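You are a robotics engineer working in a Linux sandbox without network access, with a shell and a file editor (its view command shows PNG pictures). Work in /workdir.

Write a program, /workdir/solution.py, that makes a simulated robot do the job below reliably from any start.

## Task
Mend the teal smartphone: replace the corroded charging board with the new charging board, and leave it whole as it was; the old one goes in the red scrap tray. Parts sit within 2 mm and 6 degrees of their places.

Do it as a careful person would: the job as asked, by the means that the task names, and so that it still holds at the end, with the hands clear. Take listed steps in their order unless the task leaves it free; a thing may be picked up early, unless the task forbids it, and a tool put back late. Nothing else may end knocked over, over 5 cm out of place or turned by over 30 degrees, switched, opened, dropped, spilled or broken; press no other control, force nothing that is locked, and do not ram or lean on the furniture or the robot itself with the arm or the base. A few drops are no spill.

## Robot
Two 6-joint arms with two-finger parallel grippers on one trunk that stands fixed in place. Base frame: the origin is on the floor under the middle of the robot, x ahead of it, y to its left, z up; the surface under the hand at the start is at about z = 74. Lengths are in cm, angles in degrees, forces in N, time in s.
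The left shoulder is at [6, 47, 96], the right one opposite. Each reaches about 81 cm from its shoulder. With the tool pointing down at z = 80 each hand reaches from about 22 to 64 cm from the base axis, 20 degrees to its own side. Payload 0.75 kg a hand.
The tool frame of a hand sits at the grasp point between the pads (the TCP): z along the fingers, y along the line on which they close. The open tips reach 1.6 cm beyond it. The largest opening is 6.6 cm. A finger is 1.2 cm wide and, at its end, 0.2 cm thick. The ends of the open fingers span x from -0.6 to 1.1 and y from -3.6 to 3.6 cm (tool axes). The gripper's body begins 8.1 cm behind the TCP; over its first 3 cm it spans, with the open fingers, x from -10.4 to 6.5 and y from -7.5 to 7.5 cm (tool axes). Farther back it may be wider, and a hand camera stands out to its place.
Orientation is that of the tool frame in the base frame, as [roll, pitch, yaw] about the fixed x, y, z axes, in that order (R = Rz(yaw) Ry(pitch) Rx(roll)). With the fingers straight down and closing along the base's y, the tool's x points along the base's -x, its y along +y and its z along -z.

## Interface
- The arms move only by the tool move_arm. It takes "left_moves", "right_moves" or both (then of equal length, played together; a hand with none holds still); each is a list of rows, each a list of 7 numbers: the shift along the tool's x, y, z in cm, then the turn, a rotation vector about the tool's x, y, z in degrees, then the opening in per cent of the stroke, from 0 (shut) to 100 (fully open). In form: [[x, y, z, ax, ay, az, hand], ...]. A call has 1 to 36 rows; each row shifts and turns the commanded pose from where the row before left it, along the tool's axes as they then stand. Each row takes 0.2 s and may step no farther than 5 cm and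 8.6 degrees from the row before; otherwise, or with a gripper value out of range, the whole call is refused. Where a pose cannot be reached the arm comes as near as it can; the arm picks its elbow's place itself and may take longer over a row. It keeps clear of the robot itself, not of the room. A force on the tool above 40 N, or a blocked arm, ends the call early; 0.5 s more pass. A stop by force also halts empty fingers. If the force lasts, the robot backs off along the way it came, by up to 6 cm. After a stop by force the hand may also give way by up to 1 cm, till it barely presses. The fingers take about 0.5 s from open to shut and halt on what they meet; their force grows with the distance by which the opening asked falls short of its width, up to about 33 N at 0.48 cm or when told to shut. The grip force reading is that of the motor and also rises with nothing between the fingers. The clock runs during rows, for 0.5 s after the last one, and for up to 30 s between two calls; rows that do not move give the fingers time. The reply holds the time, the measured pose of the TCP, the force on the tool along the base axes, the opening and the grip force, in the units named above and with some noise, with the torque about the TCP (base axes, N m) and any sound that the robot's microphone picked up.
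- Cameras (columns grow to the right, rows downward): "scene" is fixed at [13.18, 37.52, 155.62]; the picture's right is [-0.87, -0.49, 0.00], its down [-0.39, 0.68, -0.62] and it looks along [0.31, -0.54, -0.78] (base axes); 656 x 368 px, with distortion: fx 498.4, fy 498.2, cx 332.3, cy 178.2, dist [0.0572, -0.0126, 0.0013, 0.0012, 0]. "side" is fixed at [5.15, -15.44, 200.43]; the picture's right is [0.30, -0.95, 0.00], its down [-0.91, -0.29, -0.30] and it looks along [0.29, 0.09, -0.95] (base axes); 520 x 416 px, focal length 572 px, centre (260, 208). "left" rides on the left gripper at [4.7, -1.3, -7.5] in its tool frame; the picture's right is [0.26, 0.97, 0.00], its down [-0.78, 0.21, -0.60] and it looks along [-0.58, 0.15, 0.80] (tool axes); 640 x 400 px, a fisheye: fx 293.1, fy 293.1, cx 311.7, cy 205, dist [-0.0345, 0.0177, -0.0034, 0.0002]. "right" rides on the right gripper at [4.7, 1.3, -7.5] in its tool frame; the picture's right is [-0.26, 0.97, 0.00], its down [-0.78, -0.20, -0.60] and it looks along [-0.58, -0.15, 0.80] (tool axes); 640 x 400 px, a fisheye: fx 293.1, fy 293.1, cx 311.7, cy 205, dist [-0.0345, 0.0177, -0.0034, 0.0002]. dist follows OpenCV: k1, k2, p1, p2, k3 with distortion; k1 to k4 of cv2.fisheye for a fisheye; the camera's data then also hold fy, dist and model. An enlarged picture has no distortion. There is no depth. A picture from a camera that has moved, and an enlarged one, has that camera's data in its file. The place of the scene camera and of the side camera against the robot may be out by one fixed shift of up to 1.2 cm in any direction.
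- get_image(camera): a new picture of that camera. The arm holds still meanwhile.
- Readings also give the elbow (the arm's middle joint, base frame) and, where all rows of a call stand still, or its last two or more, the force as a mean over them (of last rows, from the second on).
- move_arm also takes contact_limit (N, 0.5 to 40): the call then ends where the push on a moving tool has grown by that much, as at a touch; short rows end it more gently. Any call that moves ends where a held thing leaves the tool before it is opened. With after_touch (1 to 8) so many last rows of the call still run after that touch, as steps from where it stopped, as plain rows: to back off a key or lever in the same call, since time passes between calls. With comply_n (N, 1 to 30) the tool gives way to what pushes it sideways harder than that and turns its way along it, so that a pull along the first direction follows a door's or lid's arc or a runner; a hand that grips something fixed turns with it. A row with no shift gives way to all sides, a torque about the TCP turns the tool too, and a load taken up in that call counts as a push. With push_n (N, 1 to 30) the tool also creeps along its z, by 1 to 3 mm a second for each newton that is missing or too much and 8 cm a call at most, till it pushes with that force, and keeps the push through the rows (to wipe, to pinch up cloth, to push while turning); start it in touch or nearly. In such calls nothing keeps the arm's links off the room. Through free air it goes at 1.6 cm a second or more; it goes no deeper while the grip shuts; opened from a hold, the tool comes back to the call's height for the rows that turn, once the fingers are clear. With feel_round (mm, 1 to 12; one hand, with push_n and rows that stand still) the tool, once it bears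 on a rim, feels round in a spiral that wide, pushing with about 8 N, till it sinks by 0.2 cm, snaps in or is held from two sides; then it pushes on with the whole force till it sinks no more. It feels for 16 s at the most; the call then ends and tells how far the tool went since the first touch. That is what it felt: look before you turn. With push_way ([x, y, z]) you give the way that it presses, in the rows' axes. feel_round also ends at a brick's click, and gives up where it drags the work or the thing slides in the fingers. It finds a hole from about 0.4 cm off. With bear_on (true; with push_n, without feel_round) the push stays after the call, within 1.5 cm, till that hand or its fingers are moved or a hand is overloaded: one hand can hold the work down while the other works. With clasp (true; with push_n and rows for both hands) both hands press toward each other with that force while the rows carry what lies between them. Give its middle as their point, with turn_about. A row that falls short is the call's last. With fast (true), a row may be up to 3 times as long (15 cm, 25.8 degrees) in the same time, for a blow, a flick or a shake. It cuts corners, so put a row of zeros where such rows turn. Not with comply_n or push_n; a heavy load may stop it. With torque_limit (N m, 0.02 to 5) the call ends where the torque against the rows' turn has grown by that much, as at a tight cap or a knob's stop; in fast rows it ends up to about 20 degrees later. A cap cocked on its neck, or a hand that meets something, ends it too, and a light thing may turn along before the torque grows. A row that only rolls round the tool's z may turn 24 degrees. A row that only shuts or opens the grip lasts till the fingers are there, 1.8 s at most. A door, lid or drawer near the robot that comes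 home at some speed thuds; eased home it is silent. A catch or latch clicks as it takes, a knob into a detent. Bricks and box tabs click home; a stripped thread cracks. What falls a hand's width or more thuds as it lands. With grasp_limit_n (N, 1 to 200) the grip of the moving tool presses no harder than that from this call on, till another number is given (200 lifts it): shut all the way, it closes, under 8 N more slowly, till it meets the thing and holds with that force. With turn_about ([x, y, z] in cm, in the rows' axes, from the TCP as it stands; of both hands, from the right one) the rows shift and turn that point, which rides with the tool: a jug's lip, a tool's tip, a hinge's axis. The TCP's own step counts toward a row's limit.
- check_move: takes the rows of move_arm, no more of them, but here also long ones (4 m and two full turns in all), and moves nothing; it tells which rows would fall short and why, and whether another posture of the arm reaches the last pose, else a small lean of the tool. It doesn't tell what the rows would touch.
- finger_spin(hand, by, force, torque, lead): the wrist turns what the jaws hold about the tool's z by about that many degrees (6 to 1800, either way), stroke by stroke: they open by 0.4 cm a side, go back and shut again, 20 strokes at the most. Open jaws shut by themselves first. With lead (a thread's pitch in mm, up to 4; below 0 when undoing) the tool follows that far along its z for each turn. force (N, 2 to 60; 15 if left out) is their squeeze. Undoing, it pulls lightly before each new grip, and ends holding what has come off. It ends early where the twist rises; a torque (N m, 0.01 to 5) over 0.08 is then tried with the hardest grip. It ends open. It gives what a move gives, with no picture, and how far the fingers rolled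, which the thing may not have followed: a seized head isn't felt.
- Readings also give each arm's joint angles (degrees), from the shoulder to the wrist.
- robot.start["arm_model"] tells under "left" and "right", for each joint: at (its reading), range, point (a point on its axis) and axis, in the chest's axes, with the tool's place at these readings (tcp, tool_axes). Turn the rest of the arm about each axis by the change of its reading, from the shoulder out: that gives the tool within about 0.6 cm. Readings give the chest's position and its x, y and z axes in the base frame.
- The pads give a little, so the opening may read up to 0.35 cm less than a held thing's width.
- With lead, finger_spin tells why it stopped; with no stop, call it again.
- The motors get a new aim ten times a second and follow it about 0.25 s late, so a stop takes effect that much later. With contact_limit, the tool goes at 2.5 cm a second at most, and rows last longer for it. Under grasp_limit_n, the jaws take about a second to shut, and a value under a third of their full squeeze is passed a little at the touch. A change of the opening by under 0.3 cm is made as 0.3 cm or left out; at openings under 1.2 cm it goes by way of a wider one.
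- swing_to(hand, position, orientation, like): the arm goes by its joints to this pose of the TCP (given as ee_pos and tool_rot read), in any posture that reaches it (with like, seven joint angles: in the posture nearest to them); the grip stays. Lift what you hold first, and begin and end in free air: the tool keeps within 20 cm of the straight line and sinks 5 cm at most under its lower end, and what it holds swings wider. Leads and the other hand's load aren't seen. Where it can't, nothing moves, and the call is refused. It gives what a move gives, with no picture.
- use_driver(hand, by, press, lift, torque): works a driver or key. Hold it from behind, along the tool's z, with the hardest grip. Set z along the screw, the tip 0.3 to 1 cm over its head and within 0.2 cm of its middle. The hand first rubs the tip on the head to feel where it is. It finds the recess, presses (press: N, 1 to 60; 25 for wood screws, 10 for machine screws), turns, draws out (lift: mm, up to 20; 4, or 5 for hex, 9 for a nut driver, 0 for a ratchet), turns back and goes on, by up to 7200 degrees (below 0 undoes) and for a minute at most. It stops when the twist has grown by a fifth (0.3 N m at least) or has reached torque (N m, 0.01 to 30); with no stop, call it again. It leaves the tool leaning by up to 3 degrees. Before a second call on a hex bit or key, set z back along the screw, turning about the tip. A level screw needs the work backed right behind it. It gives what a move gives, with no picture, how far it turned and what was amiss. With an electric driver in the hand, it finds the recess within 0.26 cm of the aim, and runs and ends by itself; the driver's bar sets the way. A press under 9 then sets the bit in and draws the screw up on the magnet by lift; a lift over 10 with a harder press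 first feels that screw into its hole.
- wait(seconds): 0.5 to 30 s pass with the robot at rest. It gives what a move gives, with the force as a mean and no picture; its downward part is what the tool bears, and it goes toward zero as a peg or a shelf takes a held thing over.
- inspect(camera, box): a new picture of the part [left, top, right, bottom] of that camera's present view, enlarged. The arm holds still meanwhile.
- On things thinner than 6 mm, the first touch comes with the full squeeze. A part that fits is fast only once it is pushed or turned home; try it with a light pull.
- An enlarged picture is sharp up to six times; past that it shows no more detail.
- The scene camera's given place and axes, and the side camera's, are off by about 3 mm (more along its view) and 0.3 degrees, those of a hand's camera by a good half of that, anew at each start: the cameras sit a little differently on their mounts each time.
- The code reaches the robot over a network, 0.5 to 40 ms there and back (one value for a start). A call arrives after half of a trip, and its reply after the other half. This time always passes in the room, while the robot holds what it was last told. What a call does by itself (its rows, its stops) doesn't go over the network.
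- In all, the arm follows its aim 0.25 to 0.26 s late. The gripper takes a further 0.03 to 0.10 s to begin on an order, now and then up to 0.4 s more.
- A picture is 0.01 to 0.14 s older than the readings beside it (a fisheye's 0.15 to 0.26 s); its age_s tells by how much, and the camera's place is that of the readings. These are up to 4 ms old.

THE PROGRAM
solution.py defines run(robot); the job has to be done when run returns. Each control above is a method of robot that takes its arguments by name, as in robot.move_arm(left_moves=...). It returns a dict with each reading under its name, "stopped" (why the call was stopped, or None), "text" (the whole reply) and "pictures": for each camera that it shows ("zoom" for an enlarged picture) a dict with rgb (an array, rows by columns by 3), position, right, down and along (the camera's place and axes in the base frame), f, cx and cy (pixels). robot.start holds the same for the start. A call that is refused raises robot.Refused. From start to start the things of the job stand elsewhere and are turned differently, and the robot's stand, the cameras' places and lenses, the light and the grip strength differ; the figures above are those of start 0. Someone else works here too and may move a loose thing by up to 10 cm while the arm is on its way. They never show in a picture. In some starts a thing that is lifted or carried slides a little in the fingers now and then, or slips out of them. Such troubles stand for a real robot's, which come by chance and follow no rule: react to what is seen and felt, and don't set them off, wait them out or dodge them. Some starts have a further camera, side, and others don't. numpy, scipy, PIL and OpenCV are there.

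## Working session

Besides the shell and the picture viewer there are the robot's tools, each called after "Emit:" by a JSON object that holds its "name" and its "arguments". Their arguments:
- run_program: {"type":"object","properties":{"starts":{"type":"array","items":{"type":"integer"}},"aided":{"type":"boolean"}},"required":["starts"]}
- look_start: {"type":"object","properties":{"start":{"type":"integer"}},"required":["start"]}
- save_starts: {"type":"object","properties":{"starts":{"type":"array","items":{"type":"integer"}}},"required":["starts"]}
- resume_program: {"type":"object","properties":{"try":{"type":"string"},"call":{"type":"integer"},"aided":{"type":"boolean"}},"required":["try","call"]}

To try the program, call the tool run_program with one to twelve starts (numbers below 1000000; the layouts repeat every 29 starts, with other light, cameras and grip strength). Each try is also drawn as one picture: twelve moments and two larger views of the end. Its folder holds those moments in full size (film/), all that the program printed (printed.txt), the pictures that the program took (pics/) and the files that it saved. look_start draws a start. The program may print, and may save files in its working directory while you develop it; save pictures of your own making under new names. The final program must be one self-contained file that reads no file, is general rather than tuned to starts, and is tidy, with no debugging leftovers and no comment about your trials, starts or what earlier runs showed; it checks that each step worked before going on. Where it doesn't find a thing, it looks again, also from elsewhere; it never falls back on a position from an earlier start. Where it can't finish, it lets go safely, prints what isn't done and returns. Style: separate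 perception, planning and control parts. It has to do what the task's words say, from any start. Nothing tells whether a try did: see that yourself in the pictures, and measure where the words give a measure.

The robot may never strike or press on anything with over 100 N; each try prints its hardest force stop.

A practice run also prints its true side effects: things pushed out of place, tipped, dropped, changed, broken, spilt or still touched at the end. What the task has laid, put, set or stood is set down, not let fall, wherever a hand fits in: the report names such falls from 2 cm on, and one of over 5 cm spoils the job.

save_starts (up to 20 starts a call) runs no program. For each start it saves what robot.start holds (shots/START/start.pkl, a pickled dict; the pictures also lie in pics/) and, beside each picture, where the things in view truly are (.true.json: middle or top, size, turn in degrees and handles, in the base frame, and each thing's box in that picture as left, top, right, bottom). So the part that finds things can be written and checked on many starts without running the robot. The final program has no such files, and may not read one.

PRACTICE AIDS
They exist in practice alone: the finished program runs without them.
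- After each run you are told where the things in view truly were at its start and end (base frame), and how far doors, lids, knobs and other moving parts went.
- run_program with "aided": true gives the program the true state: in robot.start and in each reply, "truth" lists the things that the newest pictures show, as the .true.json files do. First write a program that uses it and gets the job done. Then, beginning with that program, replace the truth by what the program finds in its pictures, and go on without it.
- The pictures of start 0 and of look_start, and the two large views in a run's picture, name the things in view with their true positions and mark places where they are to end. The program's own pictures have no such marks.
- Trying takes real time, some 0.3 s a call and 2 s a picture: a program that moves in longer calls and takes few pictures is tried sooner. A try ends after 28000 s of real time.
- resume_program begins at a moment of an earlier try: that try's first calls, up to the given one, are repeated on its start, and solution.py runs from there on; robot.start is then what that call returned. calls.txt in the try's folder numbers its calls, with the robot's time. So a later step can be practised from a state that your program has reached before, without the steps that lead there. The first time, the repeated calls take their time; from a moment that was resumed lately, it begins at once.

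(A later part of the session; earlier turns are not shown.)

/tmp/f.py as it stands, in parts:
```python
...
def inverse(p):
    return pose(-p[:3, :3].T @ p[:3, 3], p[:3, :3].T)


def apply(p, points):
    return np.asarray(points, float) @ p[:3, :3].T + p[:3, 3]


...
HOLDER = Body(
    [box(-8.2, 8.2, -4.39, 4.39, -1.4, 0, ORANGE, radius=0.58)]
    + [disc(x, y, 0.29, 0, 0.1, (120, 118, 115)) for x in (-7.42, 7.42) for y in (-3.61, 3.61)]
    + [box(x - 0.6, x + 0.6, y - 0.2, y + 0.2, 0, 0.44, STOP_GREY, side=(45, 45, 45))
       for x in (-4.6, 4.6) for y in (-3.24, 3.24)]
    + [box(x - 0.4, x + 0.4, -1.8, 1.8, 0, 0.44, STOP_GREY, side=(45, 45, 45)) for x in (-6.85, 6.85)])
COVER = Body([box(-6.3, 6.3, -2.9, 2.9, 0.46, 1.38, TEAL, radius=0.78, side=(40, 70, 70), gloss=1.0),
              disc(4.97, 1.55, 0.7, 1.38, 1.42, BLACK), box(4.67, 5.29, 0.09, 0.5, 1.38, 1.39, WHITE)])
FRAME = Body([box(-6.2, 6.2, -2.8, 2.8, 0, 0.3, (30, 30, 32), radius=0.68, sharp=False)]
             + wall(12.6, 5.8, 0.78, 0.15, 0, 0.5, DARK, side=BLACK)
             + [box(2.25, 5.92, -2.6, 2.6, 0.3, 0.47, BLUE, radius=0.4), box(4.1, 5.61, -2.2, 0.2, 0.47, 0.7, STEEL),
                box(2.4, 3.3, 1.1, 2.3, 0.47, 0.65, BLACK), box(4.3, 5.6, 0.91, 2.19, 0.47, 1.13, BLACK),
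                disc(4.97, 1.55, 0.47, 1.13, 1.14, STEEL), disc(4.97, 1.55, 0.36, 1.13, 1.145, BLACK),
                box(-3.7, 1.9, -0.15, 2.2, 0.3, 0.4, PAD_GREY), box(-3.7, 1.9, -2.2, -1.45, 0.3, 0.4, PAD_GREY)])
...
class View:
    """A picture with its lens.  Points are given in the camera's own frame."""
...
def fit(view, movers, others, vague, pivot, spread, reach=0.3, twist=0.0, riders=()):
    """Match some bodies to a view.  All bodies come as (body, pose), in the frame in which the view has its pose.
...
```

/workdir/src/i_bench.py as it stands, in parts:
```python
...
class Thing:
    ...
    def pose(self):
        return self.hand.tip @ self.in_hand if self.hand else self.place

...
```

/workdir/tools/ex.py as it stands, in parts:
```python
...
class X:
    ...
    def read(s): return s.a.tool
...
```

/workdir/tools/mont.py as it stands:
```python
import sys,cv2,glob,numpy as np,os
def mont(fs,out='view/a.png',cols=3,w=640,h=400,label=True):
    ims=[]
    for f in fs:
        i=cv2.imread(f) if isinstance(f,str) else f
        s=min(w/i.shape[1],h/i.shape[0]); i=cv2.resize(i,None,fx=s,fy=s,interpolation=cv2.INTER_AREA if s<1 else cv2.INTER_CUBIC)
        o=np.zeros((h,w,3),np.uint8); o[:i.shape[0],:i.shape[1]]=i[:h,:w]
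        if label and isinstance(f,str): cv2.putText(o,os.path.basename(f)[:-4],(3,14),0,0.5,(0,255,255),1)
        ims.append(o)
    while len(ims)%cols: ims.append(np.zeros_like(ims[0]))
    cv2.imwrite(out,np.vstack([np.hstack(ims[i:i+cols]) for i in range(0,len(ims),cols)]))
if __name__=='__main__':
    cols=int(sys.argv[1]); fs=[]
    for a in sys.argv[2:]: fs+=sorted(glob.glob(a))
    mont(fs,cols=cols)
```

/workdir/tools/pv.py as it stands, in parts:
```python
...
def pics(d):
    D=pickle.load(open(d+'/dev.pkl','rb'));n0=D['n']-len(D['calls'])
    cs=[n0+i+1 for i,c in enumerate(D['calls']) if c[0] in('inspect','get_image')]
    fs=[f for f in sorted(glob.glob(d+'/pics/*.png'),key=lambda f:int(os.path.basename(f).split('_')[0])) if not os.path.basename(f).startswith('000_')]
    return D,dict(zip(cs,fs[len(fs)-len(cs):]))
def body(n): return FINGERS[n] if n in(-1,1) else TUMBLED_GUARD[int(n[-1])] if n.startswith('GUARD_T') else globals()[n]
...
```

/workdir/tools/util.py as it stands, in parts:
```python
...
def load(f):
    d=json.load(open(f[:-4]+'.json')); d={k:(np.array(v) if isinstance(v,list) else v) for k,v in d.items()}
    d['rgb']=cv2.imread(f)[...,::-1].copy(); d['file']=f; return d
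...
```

```bash
cd /workdir; head -30 tools/dv.py; python3 - <<'E'
import pickle,numpy as np
np.set_printoptions(precision=2,suppress=True,linewidth=200)
D=pickle.load(open('/workdir/runs/067_start2097/dev.pkl','rb'))
from scipy.spatial.transform import Rotation as R
for i,f in enumerate(D['fits']):
    if f['call'] in (598,602,607,703,707,714,739,742,749,756,763,829,833,840,846):
        m=np.linalg.inv(f['pivot'])@f['motion']@f['pivot']
        print(i,f['call'],[m_[0] for m_ in f['movers']][:2],f['reach'],round(f['support'],2),f['count'],m[:3,3],R.from_matrix(m[:3,:3]).as_rotvec(degrees=True))
E
```

```text
import sys,glob,os,json,pickle
sys.path.insert(0,'/workdir/tools')
from util import load,last,mont
for f in sorted(glob.glob('/workdir/src/[a-y]_*.py')): exec(compile(open(f).read(),f,'exec'))
np.set_printoptions(precision=3,suppress=True,linewidth=200)
def overlay(view,scene,targets,vague=(),gain=1.0,scale=1.0):
    im=(255*(view.rgb[...,::-1]/255.)**(1/gain)).astype(np.uint8).copy()
    if scale!=1: im=cv2.resize(im,None,fx=scale,fy=scale,interpolation=cv2.INTER_CUBIC)
    e=Edges(view,scene,targets,np.eye(4),0.05,limit=4000,vague=vague)
    if e.count:
        pl,s=e.nearest(np.zeros(e.count),1.0)
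        for p,a,b in zip(e.pixels,pl,s):
            cv2.circle(im,tuple(int(round(x)) for x in ((p+0.5)*scale-0.5)*16),16,(0,255,0) if abs(a)<1.5 and b>0.3 else (0,0,255),-1,cv2.LINE_AA,4)
    return im
def top(view,frame,z,xr,yr,s=60,grid=1.0,gain=1.0):
    xs=np.arange(xr[0],xr[1],1/s);ys=np.arange(yr[1],yr[0],-1/s)
    X,Y=np.meshgrid(xs,ys);P=np.stack([X,Y,np.full_like(X,z)],-1)
    u=view.project(apply(frame,P)).astype(np.float32)
    im=cv2.remap(view.rgb,u[...,0],u[...,1],cv2.INTER_CUBIC)[...,::-1].copy()
    if gain!=1: im=(255*(im/255.)**(1/gain)).astype(np.uint8)
    if grid:
        o=im.copy()
        gx=np.arange(np.ceil(xr[0]/grid)*grid,xr[1],grid);gy=np.arange(np.ceil(yr[0]/grid)*grid,yr[1],grid)
        for x in gx: k=int(round((x-xr[0])*s)); cv2.line(o,(k,0),(k,im.shape[0]),(0,255,255),1)
        for y in gy: k=int(round((yr[1]-y)*s)); cv2.line(o,(0,k),(im.shape[1],k),(0,255,255),1)
        im=cv2.addWeighted(im,0.75,o,0.25,0)
        for x in gx: cv2.putText(im,f'{x:.3g}' if abs(x)>1e-6 else '0',(int(round((x-xr[0])*s))+1,10),0,0.38,(0,255,255))
        for y in gy: cv2.putText(im,f'{y:.3g}' if abs(y)>1e-6 else '0',(0,int(round((yr[1]-y)*s))-2),0,0.38,(0,255,255))
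    return im
def mount0(side):
313 598 ['HOLDER', 'FRAME'] 0.7 0.56 363 [ 0.11 -0.09 -0.11] [-0.18  0.58  0.04]
314 598 ['HOLDER', 'FRAME'] 1.75 0.58 452 [-0.14 -0.1  -0.07] [-0.21  0.04 -0.09]
315 598 ['HOLDER'] 0.15 0.54 246 [-0.  0. -0.] [-0.03  0.05  0.01]
316 598 ['FRAME', 'NEW_BOARD'] 0.15 0.7 106 [-0.   -0.01 -0.  ] [ 0.   -0.   -0.01]
317 598 ['COVER'] 0.4 0.87 404 [ 0.04 -0.   -0.01] [-0.02 -0.3  -0.13]
318 602 ['HOLDER', 'FRAME'] 0.3 0.64 503 [ 0.01 -0.    0.04] [-0.49 -0.27 -0.13]
319 602 ['HOLDER'] 0.15 0.63 399 [-0.01  0.   -0.  ] [-0.01 -0.    0.  ]
320 602 ['FRAME', 'NEW_BOARD'] 0.15 0.73 92 [ 0.01 -0.    0.  ] [ 0.   -0.   -0.03]
321 602 ['COVER'] 0.2 0.86 426 [0.03 0.   0.  ] [-0.18  0.1  -0.05]
322 607 ['HOLDER', 'FRAME'] 0.3 0.65 538 [ 0.01 -0.01 -0.01] [-0.02 -0.04 -0.05]
323 607 ['HOLDER'] 0.15 0.65 424 [-0.01 -0.    0.  ] [ 0.02 -0.01 -0.  ]
324 607 ['FRAME', 'NEW_BOARD'] 0.15 0.7 100 [ 0.01 -0.    0.  ] [ 0.   -0.   -0.01]
325 607 ['COVER'] 0.2 0.87 426 [ 0. -0. -0.] [-0.06 -0.    0.03]
363 703 ['HOLDER', 'FRAME'] 0.7 0.59 330 [ 0.17 -0.08 -0.1 ] [ 0.04  0.73 -0.02]
364 703 ['HOLDER', 'FRAME'] 1.75 0.49 280 [ 0.88 -0.09 -0.06] [-0.01  0.22 -0.14]
365 703 ['HOLDER'] 0.15 0.57 221 [-0.  0. -0.] [-0.01 -0.01  0.01]
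366 703 ['FRAME', 'NEW_BOARD'] 0.15 0.67 102 [0. 0. 0.] [ 0.    0.   -0.03]
367 703 ['COVER'] 0.4 0.81 410 [ 0.18  0.01 -0.02] [0.17 0.32 0.59]
368 707 ['HOLDER', 'FRAME'] 0.3 0.65 488 [-0.01  0.01  0.06] [-0.6  -0.42 -0.05]
369 707 ['HOLDER'] 0.15 0.64 427 [-0.01 -0.    0.  ] [ 0.02 -0.03  0.  ]
370 707 ['FRAME', 'NEW_BOARD'] 0.15 0.87 47 [0.01 0.   0.  ] [ 0.    0.   -0.02]
371 707 ['COVER'] 0.2 0.86 427 [ 0.03  0.   -0.  ] [-0.29  0.12 -0.03]
372 714 ['HOLDER', 'FRAME'] 0.3 0.65 496 [ 0.02 -0.01 -0.  ] [-0.04  0.05 -0.08]
373 714 ['HOLDER'] 0.15 0.64 429 [-0.01 -0.    0.  ] [ 0.02 -0.03  0.  ]
374 714 ['FRAME', 'NEW_BOARD'] 0.15 0.86 51 [ 0.01 -0.    0.  ] [ 0.    0.   -0.01]
375 714 ['COVER'] 0.2 0.86 427 [ 0.  0. -0.] [-0.16  0.02 -0.01]
393 739 ['HOLDER', 'FRAME'] 0.7 0.5 522 [ 0.04 -0.01  0.05] [-0.04 -0.17 -0.13]
394 739 ['HOLDER', 'FRAME'] 1.75 0.5 522 [ 0.04 -0.01  0.05] [-0.03 -0.14 -0.12]
395 739 ['HOLDER'] 0.15 0.72 209 [-0.01  0.   -0.01] [0.02 0.05 0.05]
396 739 ['FRAME', 'NEW_BOARD'] 0.15 0.37 306 [0.01 0.01 0.  ] [-0.    0.   -0.03]
397 739 ['COVER'] 0.4 0.9 348 [-0.13 -0.01 -0.01] [-0.14  0.25 -0.26]
398 742 ['HOLDER', 'FRAME'] 0.3 0.62 477 [ 0.1  -0.01 -0.05] [-0.17  0.2   0.08]
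399 742 ['HOLDER', 'FRAME'] 0.75 0.66 507 [ 0.01 -0.01 -0.05] [-0.01  0.09  0.09]
400 742 ['HOLDER'] 0.15 0.7 421 [ 0. -0.  0.] [ 0.02 -0.01 -0.  ]
401 742 ['FRAME', 'NEW_BOARD'] 0.15 0.0 45 [0. 0. 0.] [-0.  0.  0.]
402 742 ['COVER'] 0.2 0.86 428 [0.02 0.   0.  ] [-0.19  0.05 -0.  ]
403 749 ['HOLDER', 'FRAME'] 0.3 0.64 509 [0.15 0.02 0.02] [-0.38  0.13 -0.05]
404 749 ['HOLDER'] 0.15 0.64 435 [-0.02 -0.    0.  ] [ 0.01 -0.03  0.  ]
405 749 ['FRAME', 'NEW_BOARD'] 0.15 0.91 46 [0.02 0.   0.  ] [ 0.    0.   -0.02]
406 749 ['COVER'] 0.2 0.86 429 [ 0.  0. -0.] [-0.07  0.03  0.01]
407 756 ['HOLDER', 'FRAME'] 0.3 0.66 501 [ 0.02  0.01 -0.  ] [-0.01  0.03 -0.01]
408 756 ['HOLDER'] 0.15 0.65 432 [-0.02 -0.    0.  ] [ 0.02 -0.04  0.  ]
409 756 ['FRAME', 'NEW_BOARD'] 0.15 0.92 51 [0.02 0.   0.  ] [ 0.    0.   -0.03]
410 756 ['COVER'] 0.2 0.85 429 [-0.  0.  0.] [-0.04 -0.02  0.01]
411 763 ['HOLDER', 'FRAME'] 0.3 0.67 530 [ 0.   -0.   -0.03] [-0.01 -0.01  0.03]
412 763 ['HOLDER'] 0.15 0.66 420 [-0.02  0.    0.  ] [ 0.01 -0.02  0.  ]
413 763 ['FRAME', 'NEW_BOARD'] 0.15 0.74 97 [ 0.02 -0.    0.  ] [ 0.   -0.   -0.03]
414 763 ['COVER'] 0.2 0.86 429 [ 0.  0. -0.] [-0.01  0.03 -0.01]
446 829 ['HOLDER', 'FRAME'] 0.7 0.6 351 [-0.1  -0.11 -0.05] [-0.09  0.01 -0.08]
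447 829 ['HOLDER', 'FRAME'] 1.75 0.51 339 [-0.17 -0.12 -0.04] [-0.03 -0.14 -0.15]
448 829 ['HOLDER'] 0.15 0.67 237 [ 0.01 -0.    0.  ] [ 0.01  0.04 -0.01]
449 829 ['FRAME', 'NEW_BOARD'] 0.15 0.46 108 [-0.01  0.   -0.  ] [ 0. -0.  0.]
450 829 ['COVER'] 0.4 0.84 416 [0.07 0.   0.02] [ 0.28  0.02 -0.04]
451 833 ['HOLDER', 'FRAME'] 0.3 0.6 498 [-0.05 -0.02  0.03] [ 0.23 -0.02  0.06]
452 833 ['HOLDER', 'FRAME'] 0.75 0.67 461 [ 0.02 -0.01  0.02] [0.11 0.06 0.04]
453 833 ['HOLDER'] 0.15 0.71 400 [-0. -0.  0.] [ 0.   -0.01  0.01]
454 833 ['FRAME', 'NEW_BOARD'] 0.15 0.24 49 [0.01 0.   0.  ] [ 0.  0. -0.]
455 833 ['COVER'] 0.2 0.86 426 [-0. -0.  0.] [-0.15  0.04 -0.01]
456 840 ['HOLDER', 'FRAME'] 0.3 0.69 525 [-0.04  0.03 -0.01] [-0.12 -0.13 -0.01]
457 840 ['HOLDER'] 0.15 0.74 405 [ 0.01 -0.    0.  ] [ 0.02  0.04 -0.02]
458 840 ['FRAME', 'NEW_BOARD'] 0.15 0.44 108 [-0.01  0.   -0.  ] [ 0. -0. -0.]
459 840 ['COVER'] 0.2 0.88 426 [-0.  0.  0.] [-0.07 -0.02  0.01]
460 846 ['HOLDER', 'FRAME'] 0.3 0.67 533 [ 0.01 -0.01 -0.01] [ 0.01 -0.    0.08]
461 846 ['HOLDER'] 0.15 0.73 420 [ 0.01 -0.    0.  ] [ 0.01  0.03 -0.02]
462 846 ['FRAME', 'NEW_BOARD'] 0.15 0.39 102 [-0.01 -0.   -0.  ] [ 0.   -0.   -0.01]
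463 846 ['COVER'] 0.2 0.88 426 [ 0. -0. -0.] [-0.02  0.02 -0.01]
```

```bash
cd /workdir; python3 - <<'E'
import pickle,numpy as np
np.set_printoptions(precision=3,suppress=True,linewidth=200)
D=pickle.load(open('/workdir/runs/067_start2097/dev.pkl','rb'))
for i,f in enumerate(D['fits']):
    if f['movers'][0][0]=='FRAME' and f['call']>540:
        print(i,f['call'],f['movers'][0][1][:3,3],round(f['support'],2),f['count'],f['motion'][:3,3])
E
sed -n 30,80p tools/dv.py
```

```text
290 561 [-0.004 -0.004  0.   ] 0.74 900 [0.003 0.004 0.   ]
294 565 [-0.001 -0.     0.   ] 0.71 900 [-0.004  0.001  0.   ]
298 568 [-0.005  0.     0.   ] 0.69 900 [-0.003 -0.     0.   ]
302 575 [-0.008  0.     0.   ] 0.76 900 [0.007 0.004 0.   ]
306 578 [-0.001  0.004  0.   ] 0.77 900 [-0.006 -0.003  0.   ]
316 598 [0. 0. 0.] 0.7 106 [-0.   -0.01 -0.  ]
320 602 [-0.   -0.01 -0.  ] 0.73 92 [ 0.012 -0.     0.   ]
324 607 [ 0.012 -0.01   0.   ] 0.7 100 [ 0.014 -0.     0.   ]
328 614 [ 0.026 -0.01   0.   ] 0.0 0 [0. 0. 0.]
333 618 [0. 0. 0.] 0.48 161 [0.001 0.002 0.   ]
336 634 [0. 0. 0.] 0.37 162 [-0.002  0.015 -0.   ]
339 650 [0. 0. 0.] 0.0 0 [0. 0. 0.]
343 654 [0. 0. 0.] 0.0 0 [0. 0. 0.]
347 658 [0. 0. 0.] 0.0 0 [0. 0. 0.]
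352 680 [0. 0. 0.] 0.71 900 [0.01  0.003 0.   ]
356 683 [0.01  0.003 0.   ] 0.82 900 [-0.008 -0.005  0.   ]
366 703 [0. 0. 0.] 0.67 102 [0.    0.001 0.   ]
370 707 [0.    0.001 0.   ] 0.87 47 [0.015 0.001 0.   ]
374 714 [0.    0.001 0.   ] 0.86 51 [ 0.015 -0.001  0.   ]
378 721 [0.    0.001 0.   ] 0.21 24 [-0.001 -0.001 -0.   ]
383 725 [0. 0. 0.] 0.53 55 [-0.014  0.003 -0.   ]
387 729 [0. 0. 0.] 0.46 111 [-0.017  0.003 -0.   ]
391 732 [0. 0. 0.] 0.47 110 [-0.011  0.003 -0.   ]
396 739 [0. 0. 0.] 0.37 306 [0.013 0.008 0.   ]
401 742 [0. 0. 0.] 0.0 45 [0. 0. 0.]
405 749 [0. 0. 0.] 0.91 46 [0.016 0.002 0.   ]
409 756 [0. 0. 0.] 0.92 51 [0.016 0.001 0.   ]
413 763 [0. 0. 0.] 0.74 97 [ 0.016 -0.003  0.   ]
417 770 [ 0.016 -0.003  0.   ] 0.21 28 [-0.01  -0.002 -0.   ]
422 774 [0. 0. 0.] 0.55 56 [-0.014  0.001 -0.   ]
426 778 [0. 0. 0.] 0.5 113 [-0.019  0.004 -0.   ]
430 782 [0. 0. 0.] 0.49 113 [-0.016  0.004 -0.   ]
435 805 [0. 0. 0.] 0.7 900 [0.01  0.004 0.   ]
439 808 [0.01  0.004 0.   ] 0.81 900 [-0.008 -0.006  0.   ]
449 829 [0. 0. 0.] 0.46 108 [-0.009  0.    -0.   ]
454 833 [0. 0. 0.] 0.24 49 [0.009 0.    0.   ]
458 840 [0. 0. 0.] 0.44 108 [-0.01   0.003 -0.   ]
462 846 [0. 0. 0.] 0.39 102 [-0.009 -0.003 -0.   ]
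466 853 [0. 0. 0.] 0.03 31 [-0.001  0.    -0.   ]
471 857 [0. 0. 0.] 0.5 161 [-0.007  0.01   0.   ]
def mount0(side):
    s=1 if side=='right' else -1
    R=np.c_[[-0.2555*s,0.9668,0],[-0.776,-0.205*s,-0.5965],[-0.5765,-0.1525*s,0.8026]]
    return pose([4.7,1.3*s,-7.5],Rotation.from_matrix(R).as_matrix())
def fing(mount,gap): return [(FINGERS[s],inverse(mount)@pose([0,s*gap/2,0])) for s in(-1,1)]
def resample(body,like,spacing):
    out=[np.zeros((0,3))]
    for s,t in zip(body.solids,like.solids):
        for (a,b),(c,d) in zip(s.edges,t.edges):
            n=max(1,int(np.linalg.norm(d-c)/spacing)); out.append(a+np.outer((np.arange(n)+0.5)/n,b-a))
    return np.concatenate(out)
class Lite:
    def __init__(s,solids): s.solids=solids
def adjust(build,P,sig,groups,windows=(4,3,2,1.5,1.2,1.0),spacing=0.1,verbose=True,pose_spread=(1,1,1,5,5,5)):
    """build(P)->dict name->solids.  groups: dicts views, frame, movers [(name,pose)], others, vague, (spread,prior)"""
    P=dict(P);P0=dict(P);names=[n for n in P if sig.get(n,sig.get('*',0))>0];n=len(names)
    for g in groups: g.setdefault('prior',g['frame'].copy())
    for w in windows:
        B={k:Body(v,spacing) for k,v in build(P).items()}
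        D={k:np.zeros((len(b.points),3,n)) for k,b in B.items()}
        for i,nm in enumerate(names):
            Q=dict(P);Q[nm]+=1e-3
            for k,v in build(Q).items(): D[k][:,:,i]=(resample(Lite(v),B[k],spacing)-B[k].points)*1e3
        N=n+6*len(groups);H=np.zeros((N,N));b=np.zeros(N);tot=fnd=0;rs=[]
        for i,nm in enumerate(names): k=1/sig.get(nm,sig.get('*'))**2;H[i,i]+=k;b[i]+=k*(P0[nm]-P[nm])
        for gi,g in enumerate(groups):
            ix=np.r_[np.arange(n),n+6*gi+np.arange(6)];k=1/np.array(g.get('spread',pose_spread),float)**2
            H[ix[n:],ix[n:]]+=k;b[ix[n:]]-=k*step_of(inverse(g['prior'])@g['frame'])
            for vi,v in enumerate(g['views']):
                mv=g['movers'][vi] if isinstance(g['movers'],dict) else g['movers']
                vague=g.get('vague',[]);scene=[(B[m],g['frame']@p) for m,p in mv]+g.get('others',[])+vague
                e=Edges(v,scene,range(len(mv)),g['frame'],3*w/v.focal[0]*12,limit=2500,vague=list(range(len(scene)-len(vague),len(scene))))
                if e.count<5: continue
                sh,J=e.jacobian(g['frame']);pl,st=e.nearest(sh,w);r=pl-sh
                dP=np.concatenate([np.einsum('ij,njk->nik',p[:3,:3],D[m]) for m,p in mv])[e.index]
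                A=np.c_[np.einsum('ni,nik->nk',J[:,:3],dP),J];wt=st*np.exp(-0.5*(r/w)**2)*(st>0.2)/(3*w)**2
                H[np.ix_(ix,ix)]+=A.T@(A*wt[:,None]);b[ix]+=A.T@(wt*r);tot+=e.count;ok=(abs(r)<1.5)&(st>0.3);fnd+=ok.sum();rs.append(r[ok])
        d=np.linalg.solve(H,b)
        for i,nm in enumerate(names): P[nm]+=d[i]
        for gi,g in enumerate(groups): g['frame']=g['frame']@nudge(d[n+6*gi:n+6*gi+6])
    sd=np.sqrt(np.diag(np.linalg.inv(H)))
    if verbose:
        print('support',round(fnd/tot,3),tot,'rms',np.concatenate(rs).std().round(3))
        print('; '.join(f'{nm} {P[nm]:.3f}({sd[i]*1000:.0f})' for i,nm in enumerate(names)))
    return P
def shots(d):
    st,log=pickle.load(open(d+'/log.pkl','rb'))
    fs=sorted(glob.glob(d+'/pics/*zoom.png'));n=sum(1 for l in log if l[0]=='inspect');fs=fs[len(fs)-n:];out=[];k=0
    for i,(nm,a,r) in enumerate(log):
        if nm=='inspect':
            o=dict(file=fs[k],truth={t['name']:t for t in r.get('truth',[])},cam=a['camera']);k+=1
```

```bash
cd /workdir; cat tools/ov.py; cat tools/util.py | head -40
```

```text
import pickle,json,glob,numpy as np,cv2
for s in range(29):
    st=pickle.load(open(f'shots/{s}/start.pkl','rb'))
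    th={}
    for f in glob.glob(f'shots/{s}/pics/*.true.json'):
        for t in json.load(open(f))['things']: th[t['name']]=t
    def g(n):
        t=th.get(n)
        return None if t is None else (t.get('centre'),t['yaw'])
    print(s,list(st['pictures']),'ph',g('smartphone frame'),'nb',g('new charging board'),'tr',g('red scrap tray'),'lf',g('smartphone leaflet'), st['left_ee_pos'],st['right_ee_pos'],st['chest position'])
    print('     ',[n for n in th], st['pictures']['scene']['position'])
ims=[pickle.load(open(f'shots/{s}/start.pkl','rb'))['pictures']['scene']['rgb'] for s in range(29)]
print([i.shape for i in ims])
for k in range(0,29,9):
    sub=[cv2.resize(i,(656,368)) for i in ims[k:k+9]]
    while len(sub)<9: sub.append(np.zeros_like(sub[0]))
    m=np.vstack([np.hstack(sub[i*3:i*3+3]) for i in range(3)])
    cv2.imwrite(f'view/scene{k}.png',m[...,::-1])
import sys,glob,json,os; sys.path.insert(0,'/workdir/tools')
import numpy as np,cv2,pickle
from lib1 import project,rv,logR,rpy
from mont import mont
np.set_printoptions(precision=3,suppress=True,linewidth=200)
def load(f):
    d=json.load(open(f[:-4]+'.json')); d={k:(np.array(v) if isinstance(v,list) else v) for k,v in d.items()}
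    d['rgb']=cv2.imread(f)[...,::-1].copy(); d['file']=f; return d
def last(): return sorted(glob.glob('/workdir/runs/*'))[-1]
def rect(pic,c,z,xr,yr,s=60,grid=1.0,gain=1.0,T=None):
    """top view; x (phone long axis) to the right, y up"""
    xs=np.arange(xr[0],xr[1],1/s);ys=np.arange(yr[1],yr[0],-1/s)
    X,Y=np.meshgrid(xs,ys);P=np.c_[X.ravel()+c[0],Y.ravel()+c[1],np.full(X.size,z)]
    if T is not None: P=P@T[:3,:3].T+T[:3,3]
    u=project(pic,P).astype(np.float32).reshape(*X.shape,2)
    im=cv2.remap(pic['rgb'],u[...,0],u[...,1],cv2.INTER_CUBIC)[...,::-1].copy()
    if gain!=1: im=(255*(im/255.)**(1/gain)).astype(np.uint8)
    if grid:
        o=im.copy()
        for x in np.arange(np.ceil(xr[0]/grid)*grid,xr[1],grid):
            k=int(round((x-xr[0])*s)); cv2.line(o,(k,0),(k,im.shape[0]),(0,255,255),1)
        for y in np.arange(np.ceil(yr[0]/grid)*grid,yr[1],grid):
            k=int(round((yr[1]-y)*s)); cv2.line(o,(0,k),(im.shape[1],k),(0,255,255),1)
        im=cv2.addWeighted(im,0.75,o,0.25,0)
        for x in np.arange(np.ceil(xr[0]/grid)*grid,xr[1],grid): cv2.putText(im,f'{x:.3g}' if abs(x)>1e-6 else '0',(int(round((x-xr[0])*s))+1,10),0,0.38,(0,255,255))
        for y in np.arange(np.ceil(yr[0]/grid)*grid,yr[1],grid): cv2.putText(im,f'{y:.3g}' if abs(y)>1e-6 else '0',(0,int(round((yr[1]-y)*s))-2),0,0.38,(0,255,255))
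    return im
```

```bash
cd /workdir; sed -n 80,140p tools/dv.py; cat tools/why.py | head -30; cat tools/pv.py
```

```text
            o=dict(file=fs[k],truth={t['name']:t for t in r.get('truth',[])},cam=a['camera']);k+=1
            if i+1<len(log) and log[i+1][0]=='note': o.update(log[i+1][1])
            out.append(o)
    return out
import sys;keys=sys.argv[1:];sys.argv=sys.argv[:1]
exec(open('/workdir/tools/evs.py').read())
ims=[]
for key in keys:
    c=next(c for c in pickle.load(open(os.environ.get('CS','/tmp/cases.pkl'),'rb')) if key in f"{c['run']}:{c['call']}")
    B,part,h=setup(c);B.review(h,V(*c['wide']));v=V(*c['close'][0][:2]);place=c['close'][0][2]
    s,p=B.close_up(h,v,part,place) if hasattr(B,'close_up') else best_of(B.rate(h,v,part,g) for g in [place,*B.guesses(v,part,apply(place,part.body.middle)[:2],1.5)])
    ot,vg=B.surroundings(h,[part]);r=fit(v,[(part.body,p)],ot,vg,p,[.01]*6,0.1)
    print(key,round(s,2),'like',round(likeness(v,part.body,p,ot,vg),2),'sup',round(r.support,2),r.count,'doubt',round(B.doubt(v,part,p,ot+vg),2),err(c,part,p))
    a=cv2.resize(drawn(v,[(part.body,p)],ot,vg,np.eye(4)),(400,400))
    u=np.stack(np.meshgrid(np.linspace(0,v.width,400),np.linspace(0,v.height,400)),-1).reshape(-1,2);cam=inverse(v.pose)
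    b=cast([(x,cam@q) for x,q in [(part.body,p)]+ot+vg],v.rays(u))[1].reshape(400,400,3)[...,::-1]
    ims.append(np.concatenate([a,(255*(b/255.)**(1/1.3)).astype(np.uint8)],0))
cv2.imwrite('/workdir/view/a.png',np.concatenate(ims,1))
"""pv.py RUN call[:fit] ... : pictures of calls, with the overlay of a fit"""
exec(open('/workdir/tools/dv.py').read())
def pics(d):
    D=pickle.load(open(d+'/dev.pkl','rb'));n0=D['n']-len(D['calls'])
    cs=[n0+i+1 for i,c in enumerate(D['calls']) if c[0] in('inspect','get_image')]
    fs=[f for f in sorted(glob.glob(d+'/pics/*.png'),key=lambda f:int(os.path.basename(f).split('_')[0])) if not os.path.basename(f).startswith('000_')]
    return D,dict(zip(cs,fs[len(fs)-len(cs):]))
def body(n): return FINGERS[n] if n in(-1,1) else TUMBLED_GUARD[int(n[-1])] if n.startswith('GUARD_T') else globals()[n]
def replay(D,F,k):
    f=D['fits'][k];v=View(load(F[f['call']]));v.pose=f['pose'];L=lambda key:[(body(n),p) for n,p in f[key] if n!='?']
    return v,f,L('movers'),L('others'),L('vague')
def drawn(v,mv,ot,vg,M,gain=1.3):
    c=inverse(v.pose);sc=[(b,c@M@p) for b,p in mv]+[(b,c@p) for b,p in ot+vg]
    return overlay(v,sc,range(len(mv)),vague=list(range(len(mv)+len(ot),len(sc))),gain=gain)
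if __name__=='__main__' and len(sys.argv)>2:
    d='/workdir/runs/'+sys.argv[1];D,F=pics(d);ims=[]
    for a in sys.argv[2:]:
        if a[0]=='f':
            v,f,mv,ot,vg=replay(D,F,int(a[1:]));im=drawn(v,mv,ot,vg,f['motion']);a+=' c%d'%f['call']
        else: im=(255*(cv2.imread(F[int(a)])/255.)**(1/1.3)).astype(np.uint8)
        cv2.putText(im,a,(5,22),0,0.8,(0,255,255),2);ims.append(im)
    n=len(ims);w=600 if n<7 else 450;c=min(n,3) if n<7 else 4
    ims=[cv2.resize(i,(w,int(w*i.shape[0]/i.shape[1])),interpolation=cv2.INTER_AREA) for i in ims];h=max(i.shape[0] for i in ims)
    ims=[np.pad(i,((0,h-i.shape[0]),(0,0),(0,0))) for i in ims];ims+=[ims[0]*0]*(-n%c)
    cv2.imwrite('/workdir/view/a.png',np.concatenate([np.concatenate(ims[i:i+c],1) for i in range(0,len(ims),c)],0))
```

```bash
cd /workdir; python3 tools/pv.py 067_start2097 f412 f414 763 f461 f463 846
```

```text
(no output)
```

View /workdir/view/a.png

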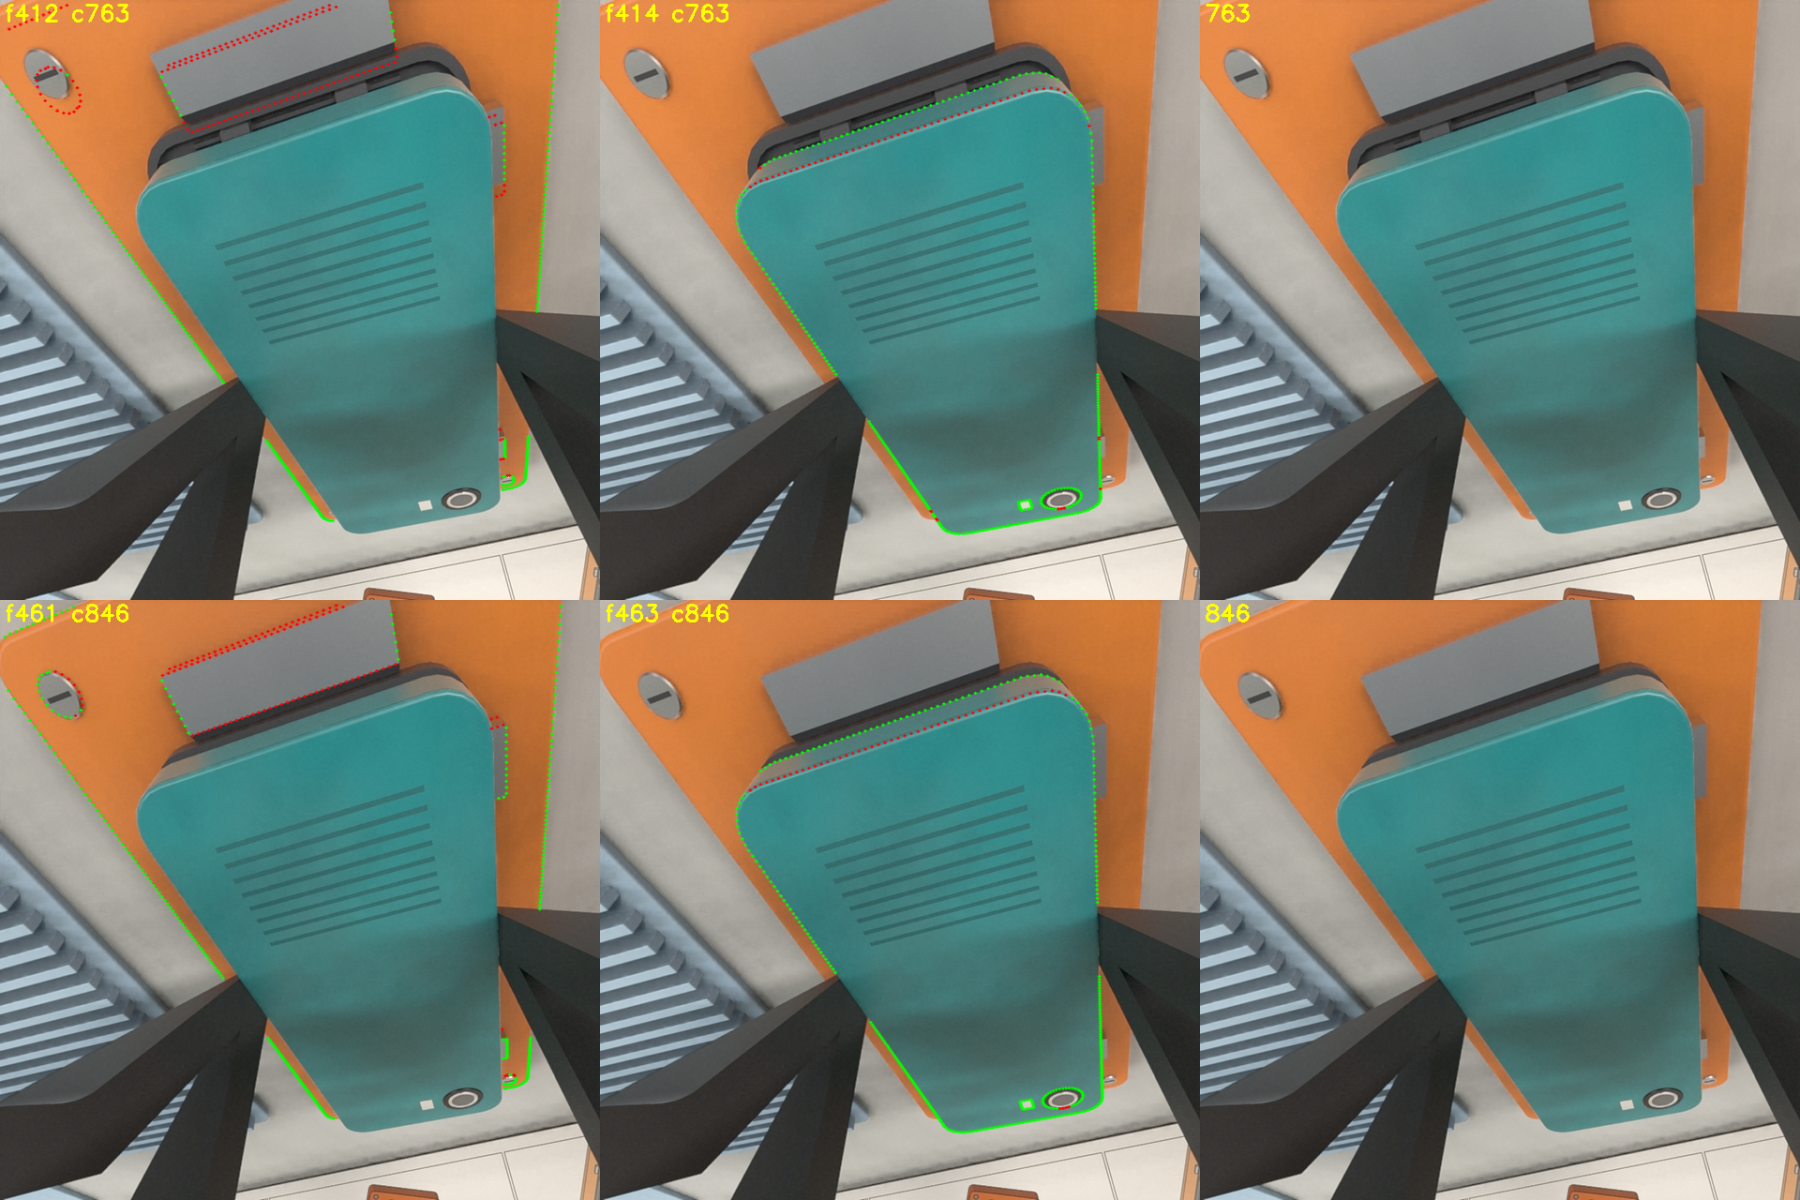

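```bash
cd /workdir; sed -n 52,165p src/d_vision.py
```

```text
        inside = (pixels > margin).all(-1) & (pixels < [self.width - 1 - margin, self.height - 1 - margin]).all(-1)
        if self.model == "fisheye":
            inside &= np.linalg.norm((pixels - self.centre) / self.focal, axis=-1) < 1.0
        return inside

    def sample(self, pixels):
        grid = pixels.astype(np.float32).reshape(len(pixels), -1, 2)
        values = cv2.remap(self.smooth, grid[..., 0], grid[..., 1], cv2.INTER_LINEAR, borderMode=cv2.BORDER_REPLICATE)
        return values.reshape(*pixels.shape[:-1], 3)


def enlarge(robot, camera, lens, points, least):
    """A new, enlarged picture of a square that holds these points, given in the camera's frame, as far as it can."""
    pixels = np.clip(lens.project(points), 0, [lens.width, lens.height])
    half = np.clip(np.ptp(pixels, axis=0).max() / 2 + 8, least / 2, lens.height / 2)
    middle = np.clip((pixels.min(0) + pixels.max(0)) / 2, half, [lens.width - half, lens.height - half])
    square = [int(v) for v in np.r_[middle - half, middle + half]]
    return View(robot.inspect(camera=camera, box=square)["pictures"]["zoom"])


def cast(scene, rays, ground=BENCH_GREY):
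    """Depth, colour and index of the body that each camera ray meets first in a list of (body, pose)."""
    depth, which = np.full(len(rays), np.inf), np.full(len(rays), -1)
    colour = np.tile(np.array(ground, float), (len(rays), 1))
    for index, (body, place) in enumerate(scene):
        back = inverse(place)
        d, c = body.cast(back[:3, 3], rays @ back[:3, :3].T)
        nearer = d < depth
        depth[nearer], colour[nearer], which[nearer] = d[nearer], c[nearer], index
    return depth, colour, which


def tone(colour):
    return np.log(colour + 18.0)


def unshaded(tones, share):
    """Tones with only a share of their brightness left, so that shadows and glare count for less than colour."""
    return tones - (1 - share) * tones.mean(-1, keepdims=True)


class Edges:
    """The visible edge points of some bodies in one view, with the edge strength across each of them."""

    STRIDE = 0.5

    def __init__(self, view, scene, targets, frame, reach, vague=(), limit=900):
        self.view, faintest = view, min(scene[i][0].faintest for i in targets)
        points = np.concatenate([apply(scene[i][1], scene[i][0].points) for i in targets])
        tangents = np.concatenate([scene[i][0].tangents @ scene[i][1][:3, :3].T for i in targets])
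        pixels = view.project(points)
        keep = np.flatnonzero(view.holds(pixels, 5) & (points[:, 2] > 1))
        keep = keep[np.random.default_rng(0).permutation(len(keep))[:10 * limit]]
        keep = keep[in_sight(np.eye(4), scene, points[keep])][:2 * limit]
        points, tangents, pixels = points[keep], tangents[keep], pixels[keep]
        self.index = keep  # DEV
        along = view.project(points + 0.01 * tangents) - pixels
        normals = along[:, ::-1] * [1, -1] / (np.linalg.norm(along, axis=1, keepdims=True) + 1e-12)
        probes = pixels[None] + np.array([-1.3, 1.3, -5.0, 5.0])[:, None, None] * normals[None]
        _, colour, which = cast(scene, view.rays(probes.reshape(-1, 2)))
        colour, which = colour.reshape(4, -1, 3), which.reshape(4, -1)
        distance = np.linalg.norm(points, axis=1)
        contrast = tone(colour[1]) - tone(colour[0])
        keep = np.flatnonzero(~np.isin(which, vague).any(0) & (np.linalg.norm(contrast, axis=1) > faintest))[:limit]
        self.points = apply(inverse(frame), points[keep])
        self.index = self.index[keep]  # DEV
        self.pixels, self.normals = pixels[keep], normals[keep]
        self.scale = view.focal[0] / np.median(distance[keep]) if len(keep) else 1.0
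        self.count = len(keep)
        self.span = int(np.ceil((reach * self.scale + 2) / self.STRIDE))
        if self.count:
            self.measure(contrast[keep])

    def measure(self, contrast):
        steps = np.arange(-self.span - 3, self.span + 4) * self.STRIDE
        sideways = self.normals[:, None, ::-1] * [1, -1]
        line = self.pixels[:, None] + steps[None, :, None] * self.normals[:, None]
        values = sum(self.view.sample(line + k * sideways) for k in (-1.5, 0, 1.5)) / 3
        size = np.linalg.norm(contrast, axis=1)[:, None]
        way = (contrast / size)[:, None]
        change = tone(values[:, 6:]) - tone(values[:, :-6])
        match = (change * way).sum(2)
        stray = np.linalg.norm(change - match[..., None] * way, axis=2)
        slope = ((values[:, 5:-1] - values[:, 1:-5]) * np.sign(way)).sum(2)
        # Between two like greys, the light decides which is the brighter.
        match, self.slope = np.where(size < 0.35, np.abs([match, slope]), [match, slope])
        self.strength = np.tanh(np.maximum(match - 0.6 * stray, 0) / (0.45 * np.clip(size, 0.3, 1.6)))

    def shifts(self, frame):
        """How far each point has moved across its edge, in pixels, with the bodies at this pose."""
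        return ((self.view.project(apply(frame, self.points)) - self.pixels) * self.normals).sum(1)

    def jacobian(self, frame):
        base = self.shifts(frame)
        return base, np.stack([(self.shifts(frame @ nudge(d * 1e-3)) - base) * 1e3 for d in np.eye(6)], 1)

    def nearest(self, shifts, window):
        """For each point the best edge near its present shift: its place in pixels, and its strength."""
        rows = np.arange(self.count)
        steps = np.arange(-self.span, self.span + 1) * self.STRIDE
        weighted = self.strength * np.exp(-0.5 * ((steps - shifts[:, None]) / window) ** 2)
        index = np.clip(weighted.argmax(1), 1, 2 * self.span - 1)
        strength = self.strength[rows, index]
        for _ in range(3):
            around = np.stack([self.slope[rows, index + k] for k in (0, -1, 1)])
            index = np.clip(index + np.array([0, -1, 1])[around.argmax(0)], 1, 2 * self.span - 1)
        a, b, c = (self.slope[rows, index + k] for k in (-1, 0, 1))
        fine = np.clip(0.5 * (a - c) / np.minimum(a - 2 * b + c, -1e-6), -0.6, 0.6)
        return steps[index] + fine * self.STRIDE, strength


class Fit:
    """The motion that brings some bodies to where a view shows them, and the share of their edges found there."""
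```

```bash
cd /workdir; cat > tools/evc.py <<'E'
"""evc.py VARIANT K/N : the holder's fit under the held cover, from shifted starts"""
import sys;var,kn=sys.argv[1:3];sys.argv=sys.argv[:1]
exec(open('/workdir/tools/pv.py').read())
if os.path.exists(f'/tmp/var_{var}.py'): exec(open(f'/tmp/var_{var}.py').read())
if not os.path.exists('/tmp/cov.pkl'):
    C=[]
    for d in sorted(glob.glob('/workdir/runs/0*_start*')):
        if int(d.split('/')[-1][:3]) not in(39,41,42,52,54,55,67): continue
        D,F=pics(d);got=[]
        for k,f in enumerate(D['fits']):
            if f['movers'][0][0]=='COVER' and f['reach']==0.2 and abs(f['movers'][0][1][0,3])<1 and f['movers'][0][1][2,3]<0.7 and f['movers'][0][1][2,3]>0.2 and f['call']>400:
                a=next(g for g in D['fits'] if g['call']==f['call'] and g['movers'][0][0]=='HOLDER')
                tr=[t for t in D['calls'][f['call']-1][2].get('truth',[]) if t['name']=='teal back cover']
                if not tr: continue
                cov=inverse(f['pose'])@f['motion']@f['movers'][0][1]
                got.append(dict(run=d[-13:],file=F[f['call']],a=a,pose=f['pose'],cov=cov,true=np.array(tr[0]['centre'])-D['origin'],call=f['call']))
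        C+=got[-1:] if len(got)<5 else got[1::3]
    pickle.dump(C,open('/tmp/cov.pkl','wb'))
C=pickle.load(open('/tmp/cov.pkl','rb'));k,n=map(int,kn.split('/'));out=[]
def anchor(v,a,cov):
    L=lambda key:[(body(n),p) for n,p in a[key] if n!='?']
    def m(movers,spread,reach,twist):
        others=L('others')+[x for x in L('movers') if all(x[0] is not y[0] for y in movers)]
        vague=[(b,v.pose@inverse(a['pose'])@p) for b,p in L('vague')]
        return fit(v,movers,others,vague,a['pivot'],spread,reach,twist)
    r=m(L('movers'),[.3,.3,.3,3,3,3],.3,.9)
    if r.support<0.62:
        w=m(L('movers'),[.75,.75,.75,3,3,3],.75,2.25);r=w if w.support>r.support+.06 else r
    v.pose=inverse(r.motion)@v.pose
    h=m(L('movers')[:1],[.05,.05,.05,.5,.5,.5],.15,0)
    if h.support>.6 and h.count>150: v.pose=inverse(h.motion)@v.pose
    return r.support
for c in C[k::n]:
    v=View(load(c['file']));mid=apply(c['pose']@c['cov'],COVER.middle);row=[]
    for dx in(-.2,-.1,0,.1,.2):
        v.pose=pose([c['true'][0]-mid[0]+dx,0,0])@c['pose'];s=anchor(v,c['a'],c['cov'])
        row.append([*(apply(v.pose@c['cov'],COVER.middle)-c['true']),s])
    out.append((c['run'],c['call'],np.array(row)))
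pickle.dump(out,open(f'/tmp/evc_{var}_{k}.pkl','wb'))
E
cat > tools/evc.sh <<'E'
#!/bin/bash
cd /workdir; export OMP_NUM_THREADS=1; [ -f /tmp/cov.pkl ] || python3 tools/evc.py $1 0/1000
python3 tools/evc.py $1 0/2 & python3 tools/evc.py $1 1/2; wait
python3 - $1 $2 <<'F'
import pickle,sys,numpy as np
np.set_printoptions(precision=2,suppress=True,linewidth=200)
o=sum((pickle.load(open(f'/tmp/evc_{sys.argv[1]}_{k}.pkl','rb')) for k in(0,1)),[]);A=np.array([r for *_,r in o])
sp=np.ptp(A[:,:,0],axis=1)
print(sys.argv[1],len(o),'mean x by start',A[:,:,0].mean(0),'|x|>.12',(abs(A[:,:,0])>.12).mean().round(3),'spread>.05',(sp>.05).mean().round(3),'median spread',np.median(sp).round(3),'z',A[:,:,2].mean().round(3),A[:,:,2].std().round(3),'support',A[:,:,3].mean().round(3))
if len(sys.argv)>2:
    for (r,c,a),s in zip(o,sp):
        if s>.05: print(r,c,a[:,0],a[:,3])
F
E
chmod +x tools/evc.sh; time tools/evc.sh base v | head -50
```

```text
base 89 mean x by start [-0.02 -0.01 -0.   -0.    0.  ] |x|>.12 0.013 spread>.05 0.315 median spread 0.0 z -0.0 0.032 support 0.739
/039_start154 654 [-0.02 -0.   -0.02 -0.02 -0.11] [0.67 0.63 0.67 0.67 0.63]
041_start2012 636 [-0.01 -0.01 -0.1  -0.01 -0.01] [0.65 0.65 0.64 0.65 0.65]
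042_start2006 717 [-0.08 -0.03 -0.08 -0.03 -0.03] [0.66 0.66 0.66 0.66 0.66]
042_start2019 737 [-0.    0.08  0.08  0.08  0.08] [0.62 0.66 0.66 0.66 0.66]
052_start2035 606 [-0.07  0.08  0.02  0.02  0.02] [0.64 0.62 0.67 0.67 0.67]
052_start2042 575 [0.03 0.03 0.08 0.03 0.03] [0.69 0.69 0.63 0.69 0.69]
052_start2046 672 [-0.03  0.03 -0.03 -0.03 -0.03] [0.7  0.63 0.69 0.69 0.67]
054_start2055 697 [-0.05  0.04  0.04  0.04  0.04] [0.66 0.68 0.68 0.68 0.68]
054_start2064 677 [-0.02  0.03  0.03  0.03  0.03] [0.57 0.64 0.64 0.64 0.63]
055_start2072 837 [-0.04 -0.04  0.05 -0.01 -0.01] [0.65 0.65 0.59 0.62 0.61]
055_start2075 664 [0.01 0.01 0.01 0.08 0.08] [0.74 0.74 0.74 0.65 0.65]
067_start2097 714 [-0.15 -0.21  0.03  0.03  0.1 ] [0.6  0.65 0.68 0.68 0.61]
067_start2097 846 [0.01 0.06 0.01 0.01 0.01] [0.67 0.61 0.67 0.67 0.67]
067_start2100 645 [-0.15 -0.15  0.02  0.02  0.1 ] [0.64 0.64 0.69 0.69 0.63]
/039_start155 637 [-0.02  0.06  0.06  0.06  0.06] [0.68 0.68 0.68 0.68 0.68]
/039_start163 553 [-0.06  0.03  0.03  0.03  0.07] [0.6  0.62 0.62 0.62 0.57]
/039_start170 591 [0.01 0.09 0.1  0.09 0.09] [0.63 0.67 0.64 0.67 0.67]
041_start2001 644 [-0.07  0.02  0.02  0.02  0.02] [0.69 0.66 0.66 0.68 0.68]
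041_start2011 748 [-0.03  0.03  0.04  0.04  0.04] [0.54 0.61 0.62 0.58 0.58]
042_start2013 598 [-0.09 -0.01 -0.01 -0.01 -0.01] [0.63 0.66 0.66 0.66 0.67]
042_start2019 596 [-0.03  0.05  0.05  0.05  0.05] [0.62 0.64 0.64 0.63 0.63]
052_start2046 651 [-0.04 -0.04 -0.04 -0.04  0.03] [0.71 0.71 0.71 0.71 0.64]
054_start2064 749 [-0.02  0.03  0.03  0.03  0.03] [0.66 0.65 0.65 0.65 0.65]
055_start2068 656 [-0.02 -0.02 -0.11 -0.02 -0.02] [0.65 0.65 0.62 0.65 0.65]
067_start2094 573 [-0.12 -0.03 -0.03 -0.03 -0.03] [0.63 0.67 0.66 0.66 0.66]
067_start2097 763 [-0.19 -0.19  0.03  0.03  0.03] [0.66 0.66 0.69 0.68 0.68]
067_start2098 668 [-0.07  0.02  0.02  0.02  0.02] [0.59 0.63 0.6  0.6  0.62]
067_start2100 693 [-0.09  0.01  0.01  0.01  0.01] [0.6  0.66 0.66 0.64 0.65]
real	1m13.465s
user	2m9.943s
sys	0m0.660s
```

```bash
cd /workdir; cat > /tmp/var_g.py <<'E'
for s in HOLDER.solids[5:]: s.gloss=0.8
E
cat > /tmp/var_gf.py <<'E'
for s in HOLDER.solids[5:]: s.gloss=0.8
for s in FRAME.solids[1:21]: s.gloss=0.5
E
tools/evc.sh g; tools/evc.sh gf; python3 - <<'E'
import pickle,cv2,numpy as np
C=pickle.load(open('/tmp/cov.pkl','rb'));ims=[]
for c in C:
    if (c['run'][-4:],c['call']) in(('2097',763),('2100',645),('2019',737),('2075',664),('2035',606),('t170',591)):
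        im=cv2.imread(c['file']);h=im.shape[0];ims.append(cv2.resize((255*(im[:h*2//5]/255.)**(1/1.3)).astype(np.uint8),(900,360)))
cv2.imwrite('/workdir/view/a.png',np.concatenate([np.concatenate(ims[i:i+2],1) for i in(0,2,4)],0))
E
```

```text
g 89 mean x by start [-0.04 -0.02 -0.01 -0.01 -0.01] |x|>.12 0.011 spread>.05 0.315 median spread 0.03 z 0.001 0.032 support 0.767
gf 89 mean x by start [-0.03 -0.02 -0.02  0.01  0.05] |x|>.12 0.079 spread>.05 0.483 median spread 0.047 z -0.001 0.033 support 0.754
```

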